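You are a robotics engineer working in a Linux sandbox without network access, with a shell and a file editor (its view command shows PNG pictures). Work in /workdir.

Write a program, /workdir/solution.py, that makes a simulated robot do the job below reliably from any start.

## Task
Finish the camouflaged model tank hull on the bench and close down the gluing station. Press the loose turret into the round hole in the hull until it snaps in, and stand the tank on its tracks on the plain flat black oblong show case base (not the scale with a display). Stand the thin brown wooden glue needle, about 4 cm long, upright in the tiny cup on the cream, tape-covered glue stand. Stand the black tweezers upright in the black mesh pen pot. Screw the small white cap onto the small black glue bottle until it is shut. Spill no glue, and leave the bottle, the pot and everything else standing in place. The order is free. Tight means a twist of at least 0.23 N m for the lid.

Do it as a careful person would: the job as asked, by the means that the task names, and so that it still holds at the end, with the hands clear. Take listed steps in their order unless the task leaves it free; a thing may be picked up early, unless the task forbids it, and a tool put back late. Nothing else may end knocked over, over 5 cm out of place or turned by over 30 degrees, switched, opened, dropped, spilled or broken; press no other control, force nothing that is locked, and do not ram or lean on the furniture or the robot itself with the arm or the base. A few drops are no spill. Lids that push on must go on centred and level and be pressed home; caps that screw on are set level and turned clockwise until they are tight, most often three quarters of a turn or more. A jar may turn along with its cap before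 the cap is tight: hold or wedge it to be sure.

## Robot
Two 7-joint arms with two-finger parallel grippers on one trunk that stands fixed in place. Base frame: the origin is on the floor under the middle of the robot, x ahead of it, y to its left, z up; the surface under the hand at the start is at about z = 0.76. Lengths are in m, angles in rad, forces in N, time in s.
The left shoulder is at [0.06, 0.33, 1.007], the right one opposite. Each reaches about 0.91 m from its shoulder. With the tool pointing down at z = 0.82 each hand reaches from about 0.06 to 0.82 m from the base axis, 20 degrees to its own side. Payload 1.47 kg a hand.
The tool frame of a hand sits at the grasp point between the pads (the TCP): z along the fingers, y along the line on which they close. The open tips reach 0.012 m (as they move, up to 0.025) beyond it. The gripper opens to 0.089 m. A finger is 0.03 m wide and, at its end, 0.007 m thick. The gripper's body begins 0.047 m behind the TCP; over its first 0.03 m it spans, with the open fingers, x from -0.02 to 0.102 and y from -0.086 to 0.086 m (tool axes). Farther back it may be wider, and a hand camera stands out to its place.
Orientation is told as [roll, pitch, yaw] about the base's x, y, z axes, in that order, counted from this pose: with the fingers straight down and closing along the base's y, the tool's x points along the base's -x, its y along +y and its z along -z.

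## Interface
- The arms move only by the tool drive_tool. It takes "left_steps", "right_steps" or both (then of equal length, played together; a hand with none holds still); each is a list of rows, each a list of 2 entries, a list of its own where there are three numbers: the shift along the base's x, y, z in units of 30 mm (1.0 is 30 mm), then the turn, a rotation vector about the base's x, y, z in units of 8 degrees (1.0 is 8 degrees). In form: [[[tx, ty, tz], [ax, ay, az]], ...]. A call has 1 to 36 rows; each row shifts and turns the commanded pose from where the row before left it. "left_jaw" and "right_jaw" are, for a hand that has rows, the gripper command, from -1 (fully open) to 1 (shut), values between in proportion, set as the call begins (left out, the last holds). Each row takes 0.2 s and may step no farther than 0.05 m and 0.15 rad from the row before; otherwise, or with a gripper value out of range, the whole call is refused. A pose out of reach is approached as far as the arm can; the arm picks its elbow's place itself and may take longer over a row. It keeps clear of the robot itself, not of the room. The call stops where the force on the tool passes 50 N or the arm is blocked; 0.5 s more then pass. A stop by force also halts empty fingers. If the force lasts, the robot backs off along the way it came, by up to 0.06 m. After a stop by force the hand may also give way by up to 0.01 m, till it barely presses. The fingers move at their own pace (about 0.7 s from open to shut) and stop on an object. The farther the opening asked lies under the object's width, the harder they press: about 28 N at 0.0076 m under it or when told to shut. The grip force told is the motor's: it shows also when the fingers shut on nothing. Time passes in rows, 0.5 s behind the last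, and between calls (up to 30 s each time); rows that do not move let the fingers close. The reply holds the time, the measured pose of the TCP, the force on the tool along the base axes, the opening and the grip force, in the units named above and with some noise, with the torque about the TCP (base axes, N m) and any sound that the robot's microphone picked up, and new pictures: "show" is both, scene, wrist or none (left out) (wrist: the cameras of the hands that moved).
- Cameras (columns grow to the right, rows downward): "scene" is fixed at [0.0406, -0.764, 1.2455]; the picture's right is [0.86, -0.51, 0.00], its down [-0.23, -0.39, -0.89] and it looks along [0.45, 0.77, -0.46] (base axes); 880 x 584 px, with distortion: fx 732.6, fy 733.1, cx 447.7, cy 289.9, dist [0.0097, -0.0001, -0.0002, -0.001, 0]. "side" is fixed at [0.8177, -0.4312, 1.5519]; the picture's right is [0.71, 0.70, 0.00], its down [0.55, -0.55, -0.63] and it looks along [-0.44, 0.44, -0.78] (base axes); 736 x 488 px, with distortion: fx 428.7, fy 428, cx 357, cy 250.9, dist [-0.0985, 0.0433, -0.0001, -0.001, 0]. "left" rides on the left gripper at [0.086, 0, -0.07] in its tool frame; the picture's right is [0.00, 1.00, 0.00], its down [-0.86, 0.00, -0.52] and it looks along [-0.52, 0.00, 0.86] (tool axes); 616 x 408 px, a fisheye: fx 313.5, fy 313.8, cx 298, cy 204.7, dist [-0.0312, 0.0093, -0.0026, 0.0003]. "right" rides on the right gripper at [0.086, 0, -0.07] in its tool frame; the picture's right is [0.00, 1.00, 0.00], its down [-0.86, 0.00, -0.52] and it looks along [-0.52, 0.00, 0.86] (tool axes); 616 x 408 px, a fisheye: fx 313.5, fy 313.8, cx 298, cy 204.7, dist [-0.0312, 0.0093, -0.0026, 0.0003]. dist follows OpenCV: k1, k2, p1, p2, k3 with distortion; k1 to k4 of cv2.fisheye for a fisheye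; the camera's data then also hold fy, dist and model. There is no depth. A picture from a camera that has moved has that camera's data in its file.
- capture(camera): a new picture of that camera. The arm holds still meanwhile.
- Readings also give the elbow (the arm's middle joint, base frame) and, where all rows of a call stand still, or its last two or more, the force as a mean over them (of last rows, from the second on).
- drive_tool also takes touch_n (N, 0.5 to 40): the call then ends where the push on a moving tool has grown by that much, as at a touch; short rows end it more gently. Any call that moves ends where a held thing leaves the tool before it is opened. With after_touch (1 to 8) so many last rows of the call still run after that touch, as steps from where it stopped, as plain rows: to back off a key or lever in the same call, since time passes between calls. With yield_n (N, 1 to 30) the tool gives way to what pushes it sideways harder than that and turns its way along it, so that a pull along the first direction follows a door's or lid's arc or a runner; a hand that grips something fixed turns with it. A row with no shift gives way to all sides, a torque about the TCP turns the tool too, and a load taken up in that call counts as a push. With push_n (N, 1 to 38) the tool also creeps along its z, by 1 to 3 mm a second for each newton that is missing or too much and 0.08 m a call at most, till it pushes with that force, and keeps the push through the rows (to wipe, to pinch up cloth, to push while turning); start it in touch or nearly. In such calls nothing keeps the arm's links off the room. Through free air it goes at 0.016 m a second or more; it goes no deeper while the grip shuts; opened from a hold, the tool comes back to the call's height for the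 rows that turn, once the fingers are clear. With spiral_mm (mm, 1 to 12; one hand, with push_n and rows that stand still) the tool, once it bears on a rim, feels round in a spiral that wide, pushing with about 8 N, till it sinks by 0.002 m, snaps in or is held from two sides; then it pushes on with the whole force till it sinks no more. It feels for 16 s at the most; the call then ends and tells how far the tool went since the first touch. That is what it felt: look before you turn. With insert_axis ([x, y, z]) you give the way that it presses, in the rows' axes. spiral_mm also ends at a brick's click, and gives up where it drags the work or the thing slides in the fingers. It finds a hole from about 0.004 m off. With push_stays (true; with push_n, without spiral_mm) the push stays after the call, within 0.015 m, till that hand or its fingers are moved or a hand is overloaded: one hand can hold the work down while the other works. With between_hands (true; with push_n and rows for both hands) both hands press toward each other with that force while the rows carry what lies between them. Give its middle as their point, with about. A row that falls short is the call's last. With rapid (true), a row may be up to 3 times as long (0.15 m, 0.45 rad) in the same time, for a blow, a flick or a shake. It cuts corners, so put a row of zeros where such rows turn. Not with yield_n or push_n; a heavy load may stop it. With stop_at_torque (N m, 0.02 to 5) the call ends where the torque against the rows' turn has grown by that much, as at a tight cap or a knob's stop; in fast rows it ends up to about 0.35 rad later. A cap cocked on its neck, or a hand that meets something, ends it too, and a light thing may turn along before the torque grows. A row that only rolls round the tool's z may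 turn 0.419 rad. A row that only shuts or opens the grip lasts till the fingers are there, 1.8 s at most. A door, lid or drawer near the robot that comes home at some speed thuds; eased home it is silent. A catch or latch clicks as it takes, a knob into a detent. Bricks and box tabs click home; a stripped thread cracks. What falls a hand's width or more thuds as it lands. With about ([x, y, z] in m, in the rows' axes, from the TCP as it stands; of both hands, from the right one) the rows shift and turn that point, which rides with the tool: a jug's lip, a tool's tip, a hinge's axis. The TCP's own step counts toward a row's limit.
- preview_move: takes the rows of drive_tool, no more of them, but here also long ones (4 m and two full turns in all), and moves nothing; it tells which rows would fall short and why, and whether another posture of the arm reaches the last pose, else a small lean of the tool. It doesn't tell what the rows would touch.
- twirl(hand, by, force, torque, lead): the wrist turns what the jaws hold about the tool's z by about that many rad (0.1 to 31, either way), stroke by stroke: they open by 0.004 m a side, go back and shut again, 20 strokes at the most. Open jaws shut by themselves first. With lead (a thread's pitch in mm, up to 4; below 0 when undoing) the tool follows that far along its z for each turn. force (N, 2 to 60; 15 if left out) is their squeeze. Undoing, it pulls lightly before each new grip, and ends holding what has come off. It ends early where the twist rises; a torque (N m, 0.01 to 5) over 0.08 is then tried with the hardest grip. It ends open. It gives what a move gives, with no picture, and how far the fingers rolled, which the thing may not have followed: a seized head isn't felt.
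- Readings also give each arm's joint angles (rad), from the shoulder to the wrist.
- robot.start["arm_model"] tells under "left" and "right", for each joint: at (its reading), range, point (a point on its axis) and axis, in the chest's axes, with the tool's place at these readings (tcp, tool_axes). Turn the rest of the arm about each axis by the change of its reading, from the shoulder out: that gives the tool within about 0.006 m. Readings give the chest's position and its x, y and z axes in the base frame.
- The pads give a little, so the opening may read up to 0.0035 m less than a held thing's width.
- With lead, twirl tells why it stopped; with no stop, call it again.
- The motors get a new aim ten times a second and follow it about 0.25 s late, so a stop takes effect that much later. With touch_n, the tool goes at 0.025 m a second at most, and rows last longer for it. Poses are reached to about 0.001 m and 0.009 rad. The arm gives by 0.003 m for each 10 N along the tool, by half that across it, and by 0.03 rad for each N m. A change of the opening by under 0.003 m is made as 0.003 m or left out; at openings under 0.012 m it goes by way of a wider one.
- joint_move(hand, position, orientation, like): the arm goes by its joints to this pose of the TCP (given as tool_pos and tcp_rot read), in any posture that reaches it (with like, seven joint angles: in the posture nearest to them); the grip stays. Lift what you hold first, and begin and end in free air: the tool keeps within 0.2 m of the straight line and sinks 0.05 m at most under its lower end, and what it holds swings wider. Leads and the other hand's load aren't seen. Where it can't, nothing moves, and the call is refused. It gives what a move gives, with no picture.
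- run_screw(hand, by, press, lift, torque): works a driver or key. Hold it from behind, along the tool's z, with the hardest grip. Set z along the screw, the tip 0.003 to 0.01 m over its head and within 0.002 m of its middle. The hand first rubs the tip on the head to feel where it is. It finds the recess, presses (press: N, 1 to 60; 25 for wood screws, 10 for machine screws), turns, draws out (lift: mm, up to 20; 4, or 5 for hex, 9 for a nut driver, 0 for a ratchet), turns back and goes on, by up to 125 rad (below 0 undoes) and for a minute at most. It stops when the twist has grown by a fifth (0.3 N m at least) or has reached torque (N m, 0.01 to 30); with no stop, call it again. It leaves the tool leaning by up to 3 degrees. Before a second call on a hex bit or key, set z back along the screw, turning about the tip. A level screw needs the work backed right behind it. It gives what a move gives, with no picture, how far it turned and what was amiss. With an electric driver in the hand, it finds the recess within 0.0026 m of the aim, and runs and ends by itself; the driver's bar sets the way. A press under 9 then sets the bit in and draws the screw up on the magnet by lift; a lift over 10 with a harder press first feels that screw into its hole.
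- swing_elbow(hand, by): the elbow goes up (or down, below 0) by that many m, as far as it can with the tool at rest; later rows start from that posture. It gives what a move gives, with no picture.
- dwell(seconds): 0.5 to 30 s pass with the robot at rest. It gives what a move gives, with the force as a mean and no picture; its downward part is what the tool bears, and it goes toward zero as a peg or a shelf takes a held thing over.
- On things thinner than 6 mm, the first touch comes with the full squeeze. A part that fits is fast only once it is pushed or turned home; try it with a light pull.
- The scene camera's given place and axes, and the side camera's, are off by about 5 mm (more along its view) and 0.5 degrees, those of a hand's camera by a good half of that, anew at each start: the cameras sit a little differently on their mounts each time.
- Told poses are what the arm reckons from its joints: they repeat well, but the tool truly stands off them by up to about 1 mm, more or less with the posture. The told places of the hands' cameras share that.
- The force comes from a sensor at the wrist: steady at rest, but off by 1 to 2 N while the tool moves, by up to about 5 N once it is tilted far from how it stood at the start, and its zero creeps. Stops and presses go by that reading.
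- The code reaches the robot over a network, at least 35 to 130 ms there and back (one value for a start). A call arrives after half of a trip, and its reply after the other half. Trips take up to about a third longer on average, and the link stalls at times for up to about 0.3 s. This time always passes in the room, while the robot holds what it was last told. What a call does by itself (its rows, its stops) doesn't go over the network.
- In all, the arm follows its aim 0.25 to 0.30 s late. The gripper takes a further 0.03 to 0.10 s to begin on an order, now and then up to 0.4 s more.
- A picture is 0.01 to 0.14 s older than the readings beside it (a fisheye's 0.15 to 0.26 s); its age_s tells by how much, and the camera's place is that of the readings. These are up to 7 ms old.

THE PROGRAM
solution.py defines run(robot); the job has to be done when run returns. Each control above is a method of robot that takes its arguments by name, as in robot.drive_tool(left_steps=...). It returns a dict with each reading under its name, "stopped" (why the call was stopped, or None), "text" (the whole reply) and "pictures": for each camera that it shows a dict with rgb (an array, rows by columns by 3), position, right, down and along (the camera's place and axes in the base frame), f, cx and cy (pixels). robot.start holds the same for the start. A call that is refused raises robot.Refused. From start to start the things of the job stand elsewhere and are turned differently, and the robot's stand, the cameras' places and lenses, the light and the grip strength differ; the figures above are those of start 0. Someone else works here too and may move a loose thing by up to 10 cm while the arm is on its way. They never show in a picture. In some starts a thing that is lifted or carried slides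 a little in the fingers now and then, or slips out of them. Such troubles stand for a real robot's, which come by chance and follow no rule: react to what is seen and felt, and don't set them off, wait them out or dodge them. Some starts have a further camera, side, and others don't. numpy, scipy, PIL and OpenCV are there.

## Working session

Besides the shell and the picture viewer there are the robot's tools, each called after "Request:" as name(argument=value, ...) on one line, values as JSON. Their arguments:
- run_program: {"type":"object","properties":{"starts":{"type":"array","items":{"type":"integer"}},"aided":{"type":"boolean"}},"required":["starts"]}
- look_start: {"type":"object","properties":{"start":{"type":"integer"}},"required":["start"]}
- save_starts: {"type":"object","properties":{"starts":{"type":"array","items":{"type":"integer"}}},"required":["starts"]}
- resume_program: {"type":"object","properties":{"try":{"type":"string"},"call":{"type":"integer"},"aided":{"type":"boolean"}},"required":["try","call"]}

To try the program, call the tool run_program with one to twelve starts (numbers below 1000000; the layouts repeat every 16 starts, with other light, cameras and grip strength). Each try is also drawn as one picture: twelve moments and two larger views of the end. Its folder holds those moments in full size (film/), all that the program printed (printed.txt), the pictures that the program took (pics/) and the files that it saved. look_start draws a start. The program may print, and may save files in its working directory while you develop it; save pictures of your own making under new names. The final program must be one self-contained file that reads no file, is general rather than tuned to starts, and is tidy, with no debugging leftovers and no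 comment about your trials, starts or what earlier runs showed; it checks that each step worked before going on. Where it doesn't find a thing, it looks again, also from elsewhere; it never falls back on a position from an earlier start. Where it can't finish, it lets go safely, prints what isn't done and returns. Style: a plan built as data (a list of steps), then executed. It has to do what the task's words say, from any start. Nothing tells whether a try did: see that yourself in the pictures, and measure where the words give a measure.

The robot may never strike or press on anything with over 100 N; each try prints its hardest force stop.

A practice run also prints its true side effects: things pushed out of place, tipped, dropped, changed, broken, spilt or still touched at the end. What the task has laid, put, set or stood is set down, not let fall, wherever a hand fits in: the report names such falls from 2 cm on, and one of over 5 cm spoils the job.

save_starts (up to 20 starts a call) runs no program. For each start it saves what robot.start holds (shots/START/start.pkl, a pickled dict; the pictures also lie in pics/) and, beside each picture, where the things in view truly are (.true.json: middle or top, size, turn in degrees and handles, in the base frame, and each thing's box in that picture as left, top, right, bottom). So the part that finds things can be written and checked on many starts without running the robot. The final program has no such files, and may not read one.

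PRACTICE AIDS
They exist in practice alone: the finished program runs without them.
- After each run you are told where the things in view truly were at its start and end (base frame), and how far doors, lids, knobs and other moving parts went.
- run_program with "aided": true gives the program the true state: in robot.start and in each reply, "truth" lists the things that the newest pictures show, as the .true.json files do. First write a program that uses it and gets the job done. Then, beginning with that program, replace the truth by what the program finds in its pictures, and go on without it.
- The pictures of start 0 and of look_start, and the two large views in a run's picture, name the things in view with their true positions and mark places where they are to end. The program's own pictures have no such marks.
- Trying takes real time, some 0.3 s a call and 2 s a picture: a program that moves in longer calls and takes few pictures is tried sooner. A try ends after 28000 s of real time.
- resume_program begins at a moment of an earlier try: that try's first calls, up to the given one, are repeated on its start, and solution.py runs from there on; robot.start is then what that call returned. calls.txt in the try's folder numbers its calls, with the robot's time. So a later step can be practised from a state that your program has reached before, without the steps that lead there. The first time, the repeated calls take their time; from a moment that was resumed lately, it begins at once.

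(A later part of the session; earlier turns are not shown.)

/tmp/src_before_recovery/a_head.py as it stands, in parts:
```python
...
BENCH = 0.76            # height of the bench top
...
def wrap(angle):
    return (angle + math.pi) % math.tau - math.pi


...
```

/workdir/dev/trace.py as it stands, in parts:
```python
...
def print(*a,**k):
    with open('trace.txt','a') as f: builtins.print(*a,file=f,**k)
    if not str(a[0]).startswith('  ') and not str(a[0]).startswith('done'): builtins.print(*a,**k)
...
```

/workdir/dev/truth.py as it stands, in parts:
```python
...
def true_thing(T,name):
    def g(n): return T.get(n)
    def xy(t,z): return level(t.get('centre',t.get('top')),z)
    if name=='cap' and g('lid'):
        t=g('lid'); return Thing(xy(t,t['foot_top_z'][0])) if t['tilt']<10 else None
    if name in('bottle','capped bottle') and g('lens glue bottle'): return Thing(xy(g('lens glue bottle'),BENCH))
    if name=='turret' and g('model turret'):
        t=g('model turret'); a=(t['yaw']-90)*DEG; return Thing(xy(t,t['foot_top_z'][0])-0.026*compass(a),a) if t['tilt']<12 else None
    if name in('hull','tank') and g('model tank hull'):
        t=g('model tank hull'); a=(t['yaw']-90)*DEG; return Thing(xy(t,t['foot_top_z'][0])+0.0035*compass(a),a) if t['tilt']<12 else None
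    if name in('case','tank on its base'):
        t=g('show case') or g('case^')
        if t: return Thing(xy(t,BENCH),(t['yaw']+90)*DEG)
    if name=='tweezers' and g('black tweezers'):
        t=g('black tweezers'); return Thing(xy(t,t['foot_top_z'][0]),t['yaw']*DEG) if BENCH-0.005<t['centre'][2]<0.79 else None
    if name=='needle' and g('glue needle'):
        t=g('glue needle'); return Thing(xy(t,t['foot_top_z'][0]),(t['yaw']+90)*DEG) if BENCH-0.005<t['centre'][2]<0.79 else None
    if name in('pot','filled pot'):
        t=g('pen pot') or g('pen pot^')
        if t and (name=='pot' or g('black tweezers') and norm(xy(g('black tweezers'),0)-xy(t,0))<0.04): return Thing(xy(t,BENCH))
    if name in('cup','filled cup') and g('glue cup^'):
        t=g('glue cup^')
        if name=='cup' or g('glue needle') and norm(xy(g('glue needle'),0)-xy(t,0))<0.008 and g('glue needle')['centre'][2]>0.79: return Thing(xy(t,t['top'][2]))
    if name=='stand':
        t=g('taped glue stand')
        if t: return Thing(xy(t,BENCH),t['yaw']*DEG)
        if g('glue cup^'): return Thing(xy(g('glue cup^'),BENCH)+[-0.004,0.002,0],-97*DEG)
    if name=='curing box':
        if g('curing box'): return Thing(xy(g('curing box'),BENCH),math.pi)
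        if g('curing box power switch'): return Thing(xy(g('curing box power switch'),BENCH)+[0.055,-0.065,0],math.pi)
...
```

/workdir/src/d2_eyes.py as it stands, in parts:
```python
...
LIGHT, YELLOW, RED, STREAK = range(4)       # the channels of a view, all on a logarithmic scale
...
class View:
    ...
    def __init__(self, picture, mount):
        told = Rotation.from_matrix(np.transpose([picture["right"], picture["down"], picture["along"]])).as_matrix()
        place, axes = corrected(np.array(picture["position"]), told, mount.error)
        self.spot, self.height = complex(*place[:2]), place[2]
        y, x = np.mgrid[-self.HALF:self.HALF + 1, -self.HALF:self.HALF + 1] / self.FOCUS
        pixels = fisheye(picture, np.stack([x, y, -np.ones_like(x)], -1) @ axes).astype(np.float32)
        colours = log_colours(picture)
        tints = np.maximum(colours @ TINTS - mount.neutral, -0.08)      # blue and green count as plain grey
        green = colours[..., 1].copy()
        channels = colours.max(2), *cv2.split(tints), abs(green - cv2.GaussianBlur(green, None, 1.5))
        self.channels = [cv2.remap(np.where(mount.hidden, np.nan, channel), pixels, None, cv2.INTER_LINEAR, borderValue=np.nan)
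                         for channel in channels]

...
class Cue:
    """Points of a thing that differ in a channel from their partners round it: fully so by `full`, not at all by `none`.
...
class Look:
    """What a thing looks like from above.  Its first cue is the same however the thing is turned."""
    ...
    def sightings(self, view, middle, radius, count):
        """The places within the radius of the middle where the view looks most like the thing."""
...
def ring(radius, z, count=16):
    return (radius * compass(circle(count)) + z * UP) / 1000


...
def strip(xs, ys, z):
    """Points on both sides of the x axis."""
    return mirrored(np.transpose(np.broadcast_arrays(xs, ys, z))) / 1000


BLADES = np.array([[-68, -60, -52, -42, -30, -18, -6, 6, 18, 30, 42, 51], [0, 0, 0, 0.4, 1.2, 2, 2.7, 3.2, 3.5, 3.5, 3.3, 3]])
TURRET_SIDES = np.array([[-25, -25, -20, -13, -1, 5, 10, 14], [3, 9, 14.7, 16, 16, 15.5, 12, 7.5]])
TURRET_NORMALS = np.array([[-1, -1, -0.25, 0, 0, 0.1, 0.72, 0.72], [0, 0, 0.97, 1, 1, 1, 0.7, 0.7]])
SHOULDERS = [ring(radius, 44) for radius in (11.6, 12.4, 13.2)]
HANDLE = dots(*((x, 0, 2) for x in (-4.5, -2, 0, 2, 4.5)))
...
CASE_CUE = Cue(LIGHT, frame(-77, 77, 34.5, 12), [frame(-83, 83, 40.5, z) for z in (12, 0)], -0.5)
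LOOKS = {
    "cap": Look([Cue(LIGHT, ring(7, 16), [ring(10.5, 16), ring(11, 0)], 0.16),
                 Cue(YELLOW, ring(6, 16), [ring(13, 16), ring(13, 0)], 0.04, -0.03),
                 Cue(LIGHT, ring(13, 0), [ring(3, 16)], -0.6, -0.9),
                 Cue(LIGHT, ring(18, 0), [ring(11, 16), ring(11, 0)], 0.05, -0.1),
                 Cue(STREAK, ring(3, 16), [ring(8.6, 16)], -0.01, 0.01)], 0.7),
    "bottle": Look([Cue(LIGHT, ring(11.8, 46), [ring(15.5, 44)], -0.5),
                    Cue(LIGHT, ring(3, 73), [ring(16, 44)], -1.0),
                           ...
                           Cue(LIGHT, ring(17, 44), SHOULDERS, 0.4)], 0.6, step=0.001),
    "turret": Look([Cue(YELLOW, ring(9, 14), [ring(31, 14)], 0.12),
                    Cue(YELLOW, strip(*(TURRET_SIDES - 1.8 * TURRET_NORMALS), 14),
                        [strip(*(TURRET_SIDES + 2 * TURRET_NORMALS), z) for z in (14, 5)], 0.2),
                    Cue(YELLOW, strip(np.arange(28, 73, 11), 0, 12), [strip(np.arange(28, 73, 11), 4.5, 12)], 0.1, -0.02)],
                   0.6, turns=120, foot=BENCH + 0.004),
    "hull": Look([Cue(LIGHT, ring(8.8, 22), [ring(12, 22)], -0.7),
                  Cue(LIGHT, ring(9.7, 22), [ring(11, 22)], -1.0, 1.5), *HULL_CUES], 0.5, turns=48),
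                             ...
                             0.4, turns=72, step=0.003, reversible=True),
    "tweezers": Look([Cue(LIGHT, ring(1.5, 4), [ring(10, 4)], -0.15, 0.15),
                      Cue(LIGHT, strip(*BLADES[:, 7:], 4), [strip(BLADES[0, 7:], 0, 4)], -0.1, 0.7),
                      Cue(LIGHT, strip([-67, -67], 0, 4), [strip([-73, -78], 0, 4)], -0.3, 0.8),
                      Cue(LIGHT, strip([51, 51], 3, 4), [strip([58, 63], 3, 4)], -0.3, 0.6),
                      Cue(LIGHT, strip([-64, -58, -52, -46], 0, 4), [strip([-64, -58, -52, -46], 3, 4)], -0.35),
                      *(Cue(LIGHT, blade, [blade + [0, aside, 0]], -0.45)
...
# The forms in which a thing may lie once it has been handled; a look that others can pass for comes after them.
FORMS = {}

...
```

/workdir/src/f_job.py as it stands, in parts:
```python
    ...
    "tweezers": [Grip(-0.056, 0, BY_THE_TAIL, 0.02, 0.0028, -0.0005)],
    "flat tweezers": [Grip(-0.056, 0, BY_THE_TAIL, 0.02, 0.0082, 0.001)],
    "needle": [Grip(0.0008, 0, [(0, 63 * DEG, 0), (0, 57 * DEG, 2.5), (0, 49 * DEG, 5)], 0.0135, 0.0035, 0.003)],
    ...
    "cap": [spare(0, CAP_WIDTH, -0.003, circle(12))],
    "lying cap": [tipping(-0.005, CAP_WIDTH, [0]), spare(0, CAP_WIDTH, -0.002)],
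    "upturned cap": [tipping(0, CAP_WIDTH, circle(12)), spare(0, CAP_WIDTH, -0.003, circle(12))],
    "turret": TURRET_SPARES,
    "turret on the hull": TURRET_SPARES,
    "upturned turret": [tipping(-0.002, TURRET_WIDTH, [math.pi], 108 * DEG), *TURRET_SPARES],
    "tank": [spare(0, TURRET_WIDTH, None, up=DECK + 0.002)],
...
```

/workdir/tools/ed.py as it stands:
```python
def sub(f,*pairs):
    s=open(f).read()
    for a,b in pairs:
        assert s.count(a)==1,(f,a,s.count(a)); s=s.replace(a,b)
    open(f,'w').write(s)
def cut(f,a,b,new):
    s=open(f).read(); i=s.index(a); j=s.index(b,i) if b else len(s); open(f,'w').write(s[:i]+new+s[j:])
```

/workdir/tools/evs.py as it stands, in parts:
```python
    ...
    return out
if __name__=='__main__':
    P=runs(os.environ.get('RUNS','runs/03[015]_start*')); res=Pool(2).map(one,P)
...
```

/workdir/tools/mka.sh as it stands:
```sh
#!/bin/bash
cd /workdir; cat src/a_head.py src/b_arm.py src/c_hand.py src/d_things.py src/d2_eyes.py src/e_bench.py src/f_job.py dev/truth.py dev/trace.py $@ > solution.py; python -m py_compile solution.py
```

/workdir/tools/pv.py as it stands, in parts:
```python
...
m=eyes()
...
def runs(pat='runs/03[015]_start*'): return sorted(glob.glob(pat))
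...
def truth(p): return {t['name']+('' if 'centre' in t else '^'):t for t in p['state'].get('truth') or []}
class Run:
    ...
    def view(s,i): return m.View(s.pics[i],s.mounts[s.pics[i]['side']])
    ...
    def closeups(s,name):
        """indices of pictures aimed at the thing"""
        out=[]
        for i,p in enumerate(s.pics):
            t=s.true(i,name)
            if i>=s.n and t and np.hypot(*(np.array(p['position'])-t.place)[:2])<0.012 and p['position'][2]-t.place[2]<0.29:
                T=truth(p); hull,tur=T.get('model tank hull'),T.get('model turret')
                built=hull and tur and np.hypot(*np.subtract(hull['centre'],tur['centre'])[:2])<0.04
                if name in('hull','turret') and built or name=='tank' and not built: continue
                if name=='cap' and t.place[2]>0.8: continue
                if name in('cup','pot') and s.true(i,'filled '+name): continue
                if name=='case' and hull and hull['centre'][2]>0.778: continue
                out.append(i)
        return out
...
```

View /workdir/view/avg.png

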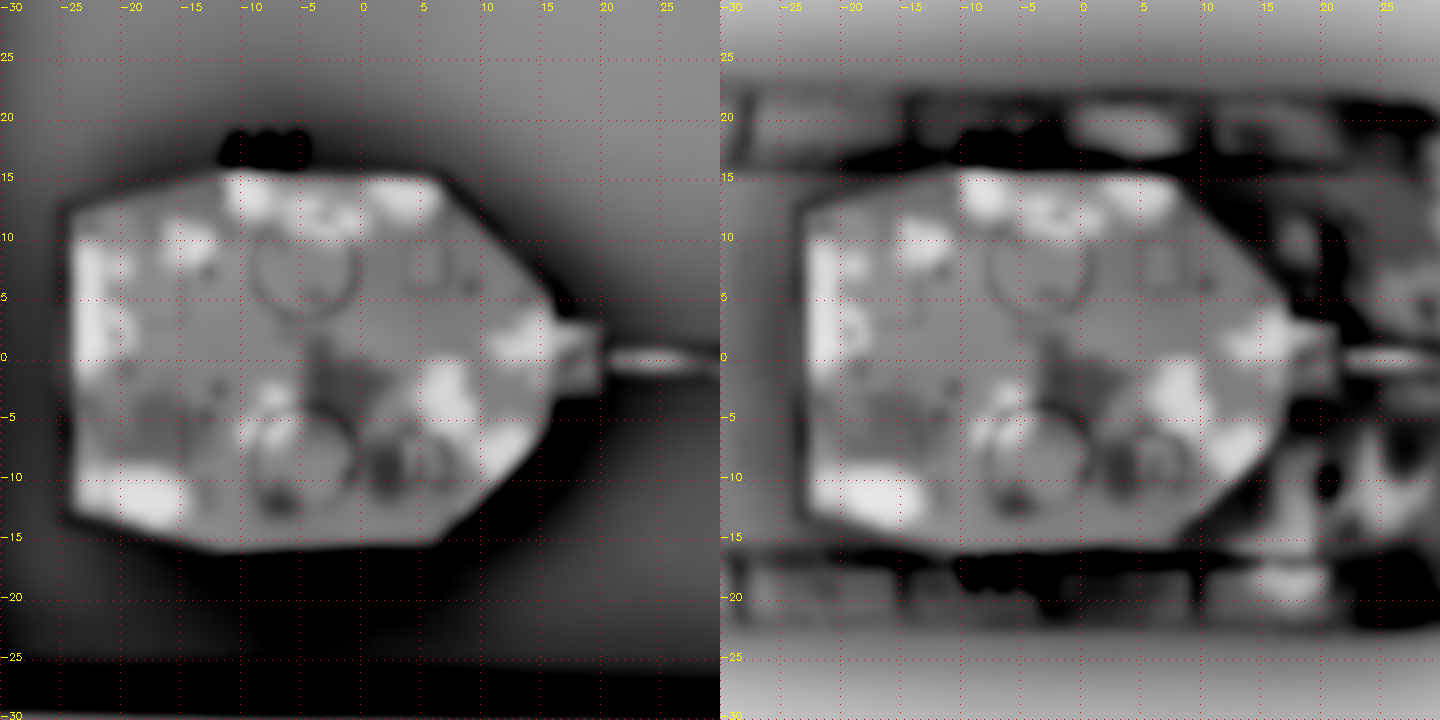

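View /workdir/view/chan.png

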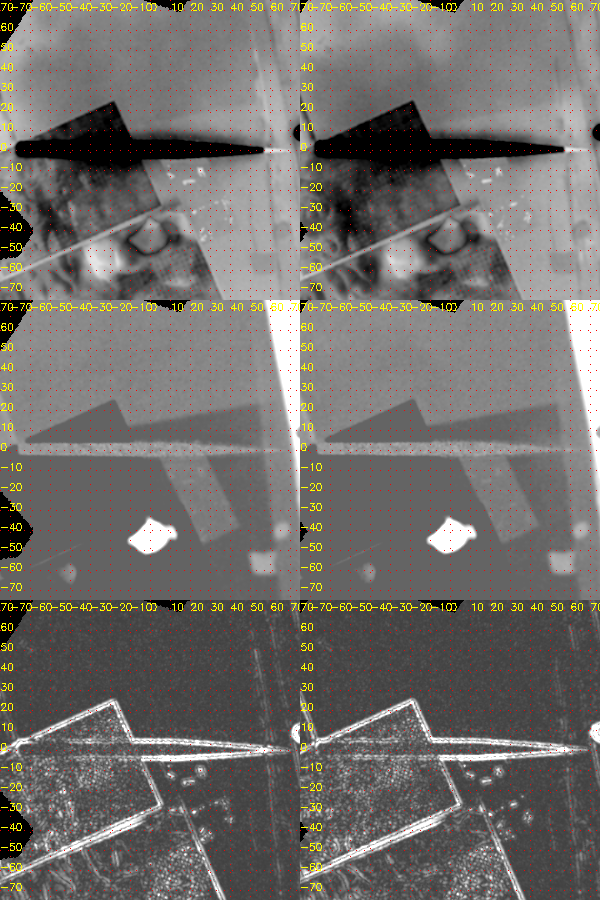

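```bash
cd /workdir && python - <<'EOF'
import sys; sys.path.insert(0,'tools')
from ed import *
sub('src/d2_eyes.py',
('''SHOULDERS = ''','''FLANKS = np.array([[-64, -52, -40, -28, -16, -4, 8, 20, 32, 44], [4, 4.1, 4.1, 4.1, 4.1, 4.1, 4.1, 3.8, 3, 2.1]])
PATCHES = np.array([[-22.5, -18, -13.5, -8.5, -2, 4.5, 14.5, 8, 12.5, -6.5], [4, -11.5, 10, 13, 11.5, 13, 1.5, -3, -7.5, -5], [25] * 10]).T / 1000
GROUND = np.array([[-16, -17, -11, -8, -2, 4, 9, 1, 3, -13], [2, -5, 3, 7, 5, 7.5, 6, -2, -9, -4], [25] * 10]).T / 1000
SHOULDERS = '''),
('''LOOKS = {
''','''CAP_CUES = [Cue(YELLOW, ring(6, 16), [ring(13, 16), ring(13, 0)], 0.04, -0.03),
            Cue(LIGHT, ring(13, 0), [ring(7.3, 16)], -0.6, -0.9),
            Cue(LIGHT, ring(18, 0), [ring(11, 16), ring(11, 0)], 0.05, -0.1)]
TURRET_CUES = [Cue(YELLOW, ring(9, 14), [ring(31, 14)], 0.12),
               Cue(YELLOW, strip(*(TURRET_SIDES - 1.8 * TURRET_NORMALS), 14),
                   [strip(*(TURRET_SIDES + 2 * TURRET_NORMALS), z) for z in (14, 5)], 0.2),
               Cue(YELLOW, strip(np.arange(28, 73, 11), 0, 12), [strip(np.arange(28, 73, 11), 4.5, 12)], 0.1, -0.02)]
TWEEZERS_CUES = [Cue(LIGHT, ring(1.5, 4), [ring(10, 4)], -0.15, 0.15),
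                 Cue(LIGHT, strip([-66.5, -66.5], 0, 4), [strip([-73, -78], 0, 4)], -0.3, 0.8, either_way=True)]
LOOKS = {
'''),
('''    "cap": Look([Cue(LIGHT, ring(7, 16), [ring(10.5, 16), ring(11, 0)], 0.16),
                 Cue(YELLOW, ring(6, 16), [ring(13, 16), ring(13, 0)], 0.04, -0.03),
                 Cue(LIGHT, ring(13, 0), [ring(3, 16)], -0.6, -0.9),
                 Cue(LIGHT, ring(18, 0), [ring(11, 16), ring(11, 0)], 0.05, -0.1),
                 Cue(STREAK, ring(3, 16), [ring(8.6, 16)], -0.01, 0.01)], 0.7),
''','''    "cap": Look([Cue(LIGHT, ring(7, 16), [ring(10.5, 16), ring(11, 0)], 0.16), *CAP_CUES,
                 Cue(STREAK, ring(3, 16), [ring(8.6, 16)], -0.01, 0.01)], 0.7),
    "upturned cap": Look([Cue(LIGHT, ring(7.4, 16), [ring(4.5, 16)], 0.4), *CAP_CUES,
                          Cue(LIGHT, ring(7.4, 16), [ring(10.5, 16), ring(11, 0)], 0.08, -0.05)], 0.7, step=0.0015),
    "lying cap": Look([Cue(LIGHT, ring(5, 16), [ring(11, 0)], 0.12), *CAP_CUES,
                       Cue(YELLOW, strip([-7, 7], 7.5, 12), [strip([-9.5, 9.5], 10, 9)], 0.06, 0.02, either_way=True),
                       Cue(LIGHT, strip([-7, -7, 7, 7], [1, 5, 1, 5], 16), [strip([-9.2, -9.2, 9.2, 9.2], [1, 5, 1, 5], 9)], 0.15),
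                       Cue(LIGHT, strip([-5, 0, 5], 7.5, 13), [strip([-5, 0, 5], 0, 17)], -0.08, 0.08),
                       Cue(LIGHT, strip([9.3, 9.3], [1, 3], 9), [strip([-9.3, -9.3], [1, 3], 9)], -0.15, 0.8)],
                      0.65, turns=36, step=0.0015),
'''),
('''    "turret": Look([Cue(YELLOW, ring(9, 14), [ring(31, 14)], 0.12),
                    Cue(YELLOW, strip(*(TURRET_SIDES - 1.8 * TURRET_NORMALS), 14),
                        [strip(*(TURRET_SIDES + 2 * TURRET_NORMALS), z) for z in (14, 5)], 0.2),
                    Cue(YELLOW, strip(np.arange(28, 73, 11), 0, 12), [strip(np.arange(28, 73, 11), 4.5, 12)], 0.1, -0.02)],
                   0.6, turns=120, foot=BENCH + 0.004),
''','''    "turret": Look(TURRET_CUES, 0.6, turns=120, foot=BENCH + 0.004),
    "upturned turret": Look([*TURRET_CUES, Cue(LIGHT, ring(7, 18), [ring(13.5, 13)], -0.2, -0.05)], 0.45, turns=120),
    "turret on the hull": Look([Cue(YELLOW, ring(12, 25), [ring(62, 10)], 0.2), Cue(YELLOW, GROUND, [], 0.18, 0.05),
                                *(Cue(LIGHT, PATCHES[half::2], [GROUND[half::2]], 0.22) for half in (0, 1)),
                                Cue(YELLOW, PATCHES, [GROUND], -0.05, 0.03)], 0.6, turns=60, foot=BENCH + 0.004),
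'''),
('''    "tweezers": Look([Cue(LIGHT, ring(1.5, 4), [ring(10, 4)], -0.15, 0.15),
                      Cue(LIGHT, strip(*BLADES[:, 7:], 4), [strip(BLADES[0, 7:], 0, 4)], -0.1, 0.7),
                      Cue(LIGHT, strip([-67, -67], 0, 4), [strip([-73, -78], 0, 4)], -0.3, 0.8),
''','''    "flat tweezers": Look([*TWEEZERS_CUES, Cue(LIGHT, strip([51, 51], 0, 4), [strip([59, 63], 0, 4)], -0.3, 0.6),
                           Cue(LIGHT, strip(FLANKS[0, :3], 2.8, 4), [strip(FLANKS[0, :3], 0, 4)], 0.2, 0.6, either_way=True),
                           Cue(LIGHT, strip(FLANKS[0, 7:], 0, 4), [strip(FLANKS[0, 7:], 4.5, 4)], -0.6, -0.1),
                           *(Cue(LIGHT, inner, [outer], -0.45) for inner, outer in
                             zip(*(np.split(strip(FLANKS[0], FLANKS[1] + aside, 4), 2) for aside in (-1.3, 2))))], 0.6, turns=180),
    "tweezers": Look([*TWEEZERS_CUES, Cue(LIGHT, strip(*BLADES[:, 7:], 4), [strip(BLADES[0, 7:], 0, 4)], -0.1, 0.7),
'''),
('''[strip([-64, -58, -52, -46], 3, 4)], -0.35),''','''[strip([-64, -58, -52, -46], 3, 4)], -0.35, either_way=True),'''),
('''FORMS = {}''','''FORMS = {"cap": ["upturned cap", "lying cap", "cap"],
         "turret": ["upturned turret", "turret", "turret on the hull"],
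         "tweezers": ["flat tweezers", "tweezers"]}'''))
EOF
cat > tools/evf.py <<'EOF'
"""evf.py name: scores of all forms of a thing in close views (by true form) and from afar"""
from pv import *
from multiprocessing import Pool
TN={'cap':'lid','tweezers':'black tweezers','turret':'model turret'}
def form_of(n,T):
    t=T.get(TN[n])
    if not t or t['centre'][2]>0.81 or t['centre'][2]<0.75: return None
    c=complex(*t['centre'][:2])
    if n=='cap': return ('cap' if t['tilt']<30 else 'lying cap' if t['tilt']<130 else 'upturned cap'),c,None
    if n=='tweezers': return ('tweezers' if t['tilt']<30 or t['tilt']>150 else 'flat tweezers'),c,t['yaw']*m.DEG
    if t['tilt']>150: a=(t['yaw']+90)*m.DEG; return 'upturned turret',c-0.026*np.exp(1j*a),a
    a=(t['yaw']-90)*m.DEG; return ('turret' if t['centre'][2]<0.779 else 'turret on the hull'),c-0.026*np.exp(1j*a),a
def one(path):
    r=Run(path); out=[]; seen={}
    for i,p in enumerate(r.pics):
        for n in names:
            f=form_of(n,truth(p))
            if not f: continue
            form,c,a=f; d=abs(complex(*p['position'][:2])-c); close=d<0.035 and p['position'][2]<0.99
            if not close and (d>0.2 or p['position'][2]<1.05) or seen.get((form,close),0)>=(1 if form==n or form=='turret on the hull' and i>38 else 3): continue
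            seen[form,close]=seen.get((form,close),0)+1; v=r.view(i); row={}
            for g in m.FORMS[n]:
                S=m.LOOKS[g].sightings(v,c+0.002,0.03,3) if close else m.LOOKS[g].sightings(v,v.spot,0.3,3)
                near=[s for s in S if abs(s.spot-c)<0.03]; far=[s for s in S if abs(s.spot-c)>=0.03]
                s=near[0] if near else None
                row[g]=(s.score if s else 0,abs(s.spot-c)*1e3 if s else 0,(m.wrap(s.angle-a) if a is not None else m.wrap(s.angle))/m.DEG if s else 0,far[0].score if far else 0,far[0].spot if far else 0)
            out.append((n,form,close,path[5:].replace('_start','s')+':%d'%i,row))
    return out
names=sys.argv[1].split(',')
if __name__=='__main__':
    P=[p for g in os.environ.get('RUNS','runs/04[2456]_start*,runs/037_start2[25]').split(',') for p in runs(g)]
    rows=[x for o in Pool(2).map(one,P) for x in o]
    for n in names:
        print('==',n,m.FORMS[n],[m.LOOKS[g].sure for g in m.FORMS[n]])
        for form in m.FORMS[n]:
            for close in(True,False):
                R=[x for x in rows if x[1]==form and x[2]==close]
                if not R: continue
                if len(R)>8:
                    print(' ',form,'close' if close else 'far',len(R),' | '.join('%.2f..%.2f (%s..%s) e%.1f f%.2f'%(min(x[4][g][0] for x in R),max(x[4][g][0] for x in R),min(R,key=lambda x:x[4][g][0])[3],max(R,key=lambda x:x[4][g][0])[3],max(x[4][g][1] for x in R),max(x[4][g][3] for x in R)) for g in m.FORMS[n]))
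                else:
                    for x in R: print(' ',form,'close' if close else 'far',x[3],' | '.join('%.2f e%.1f %4.0f f%.2f'%x[4][g][:4] for g in m.FORMS[n]))
EOF
export OMP_NUM_THREADS=1; time python tools/evf.py cap,tweezers,turret
```

```text
== cap ['upturned cap', 'lying cap', 'cap'] [0.7, 0.65, 0.7]
  upturned cap close 044s20:19 1.00 e0.5    0 f0.00 | 0.00 e0.0    0 f0.00 | 0.76 e0.6    0 f0.00
  upturned cap far 044s20:18 0.53 e1.2    0 f0.39 | 0.00 e0.0    0 f0.24 | 0.00 e0.0    0 f0.76
  upturned cap far 044s20:23 0.00 e0.0    0 f0.38 | 0.00 e0.0    0 f0.27 | 0.54 e26.7    0 f0.49
  lying cap close 044s19:14 0.00 e0.0    0 f0.00 | 0.97 e1.7 -113 f0.00 | 0.99 e1.5    0 f0.00
  lying cap close 046s31:18 0.00 e0.0    0 f0.00 | 0.98 e1.1   90 f0.00 | 0.94 e1.0    0 f0.00
  lying cap close 046s31:19 0.00 e0.0    0 f0.00 | 0.99 e1.3   90 f0.00 | 0.95 e1.4    0 f0.00
  lying cap close 046s31:20 0.00 e0.0    0 f0.00 | 0.97 e1.5   91 f0.00 | 0.97 e1.5    0 f0.00
  lying cap far 044s19:13 0.00 e0.0    0 f0.34 | 0.28 e1.9 -113 f0.00 | 0.74 e1.0    0 f0.55
  lying cap far 044s19:28 0.00 e0.0    0 f0.22 | 0.00 e0.0    0 f0.17 | 0.00 e0.0    0 f0.49
  lying cap far 044s19:29 0.00 e0.0    0 f0.41 | 0.37 e2.4   69 f0.00 | 0.74 e3.2    0 f0.69
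  lying cap far 046s31:17 0.00 e0.0    0 f0.33 | 0.38 e2.5   94 f0.00 | 0.78 e3.3    0 f0.56
  cap close 13 0.00..0.00 (042s22:10..042s22:10) e0.0 f0.00 | 0.00..0.25 (042s22:10..044s18:14) e3.3 f0.00 | 0.92..1.00 (044s18:14..042s22:10) e1.8 f0.00
  cap far 13 0.00..0.29 (042s22:7..046s31:7) e8.8 f0.50 | 0.00..0.23 (042s22:7..042s23:5) e3.3 f0.30 | 0.00..0.93 (045s31:7..044s19:5) e3.4 f0.66
== tweezers ['flat tweezers', 'tweezers'] [0.6, 0.38]
  flat tweezers close 044s20:24 0.96 e3.1   -0 f0.00 | 0.72 e12.6  180 f0.00
  flat tweezers close 044s20:25 0.95 e1.0   -0 f0.00 | 0.73 e12.9  180 f0.00
  flat tweezers close 044s20:27 0.95 e1.9   -0 f0.00 | 0.68 e12.8  180 f0.00
  flat tweezers far 044s20:23 0.96 e3.1   -1 f0.00 | 0.57 e12.6  179 f0.57
  tweezers close 12 0.44..0.79 (046s31:25..037s22:91) e18.6 f0.27 | 0.83..0.94 (037s22:91..046s31:25) e4.3 f0.00
  tweezers far 13 0.22..0.88 (044s24:5..045s30:5) e27.7 f0.00 | 0.50..0.94 (044s19:9..045s30:5) e13.0 f0.39
== turret ['upturned turret', 'turret', 'turret on the hull'] [0.45, 0.6, 0.6]
  upturned turret close 046s31:35 0.96 e2.4    0 f0.00 | 0.90 e2.5    0 f0.00 | 0.44 e6.3  178 f0.00
  upturned turret close 046s31:36 0.94 e2.5   -0 f0.00 | 0.91 e2.8    0 f0.00 | 0.59 e2.7  138 f0.00
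  upturned turret close 046s31:37 0.96 e1.2    0 f0.00 | 0.87 e1.2    1 f0.00 | 0.41 e6.7  143 f0.00
  upturned turret far 046s31:34 0.76 e3.2   -1 f0.00 | 0.76 e4.3   -0 f0.24 | 0.49 e7.8  143 f0.00
  upturned turret far 046s31:38 0.94 e4.3    0 f0.00 | 0.92 e6.0    0 f0.00 | 0.55 e15.0  143 f0.00
  upturned turret far 037s25:35 0.00 e0.0    0 f0.00 | 0.00 e0.0    0 f0.47 | 0.70 e11.8 -169 f0.58
  upturned turret far 037s25:40 0.00 e0.0    0 f0.00 | 0.00 e0.0    0 f0.31 | 0.46 e29.7 -155 f0.54
  upturned turret far 037s25:46 0.00 e0.0    0 f0.00 | 0.00 e0.0    0 f0.44 | 0.72 e11.7 -166 f0.59
  turret close 13 0.00..0.00 (042s22:40..042s22:40) e0.0 f0.00 | 0.93..0.97 (046s31:27..045s30:24) e2.9 f0.00 | 0.51..0.85 (045s30:24..045s31:20) e3.0 f0.00
  turret far 13 0.00..0.00 (042s22:2..042s22:2) e0.0 f0.00 | 0.80..0.90 (042s29:1..045s30:1) e3.1 f0.54 | 0.80..0.99 (044s20:2..042s25:2) e8.0 f0.57
  turret on the hull close 18 0.00..0.00 (042s22:43..042s22:43) e0.0 f0.00 | 0.00..0.28 (042s22:43..044s19:36) e29.7 f0.34 | 0.58..1.00 (044s19:36..045s31:26) e22.5 f0.69
  turret on the hull far 042s25:85 0.00 e0.0    0 f0.00 | 0.00 e0.0    0 f0.43 | 0.91 e4.5   -3 f0.00
  turret on the hull far 042s29:39 0.00 e0.0    0 f0.00 | 0.00 e0.0    0 f0.24 | 0.79 e2.6    0 f0.58
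  turret on the hull far 044s19:35 0.00 e0.0    0 f0.00 | 0.20 e28.2    4 f0.21 | 0.85 e0.7    2 f0.62
  turret on the hull far 044s24:35 0.00 e0.0    0 f0.00 | 0.00 e0.0    0 f0.41 | 0.99 e0.7    1 f0.71
real	0m37.445s
user	1m6.711s
sys	0m4.626s
```

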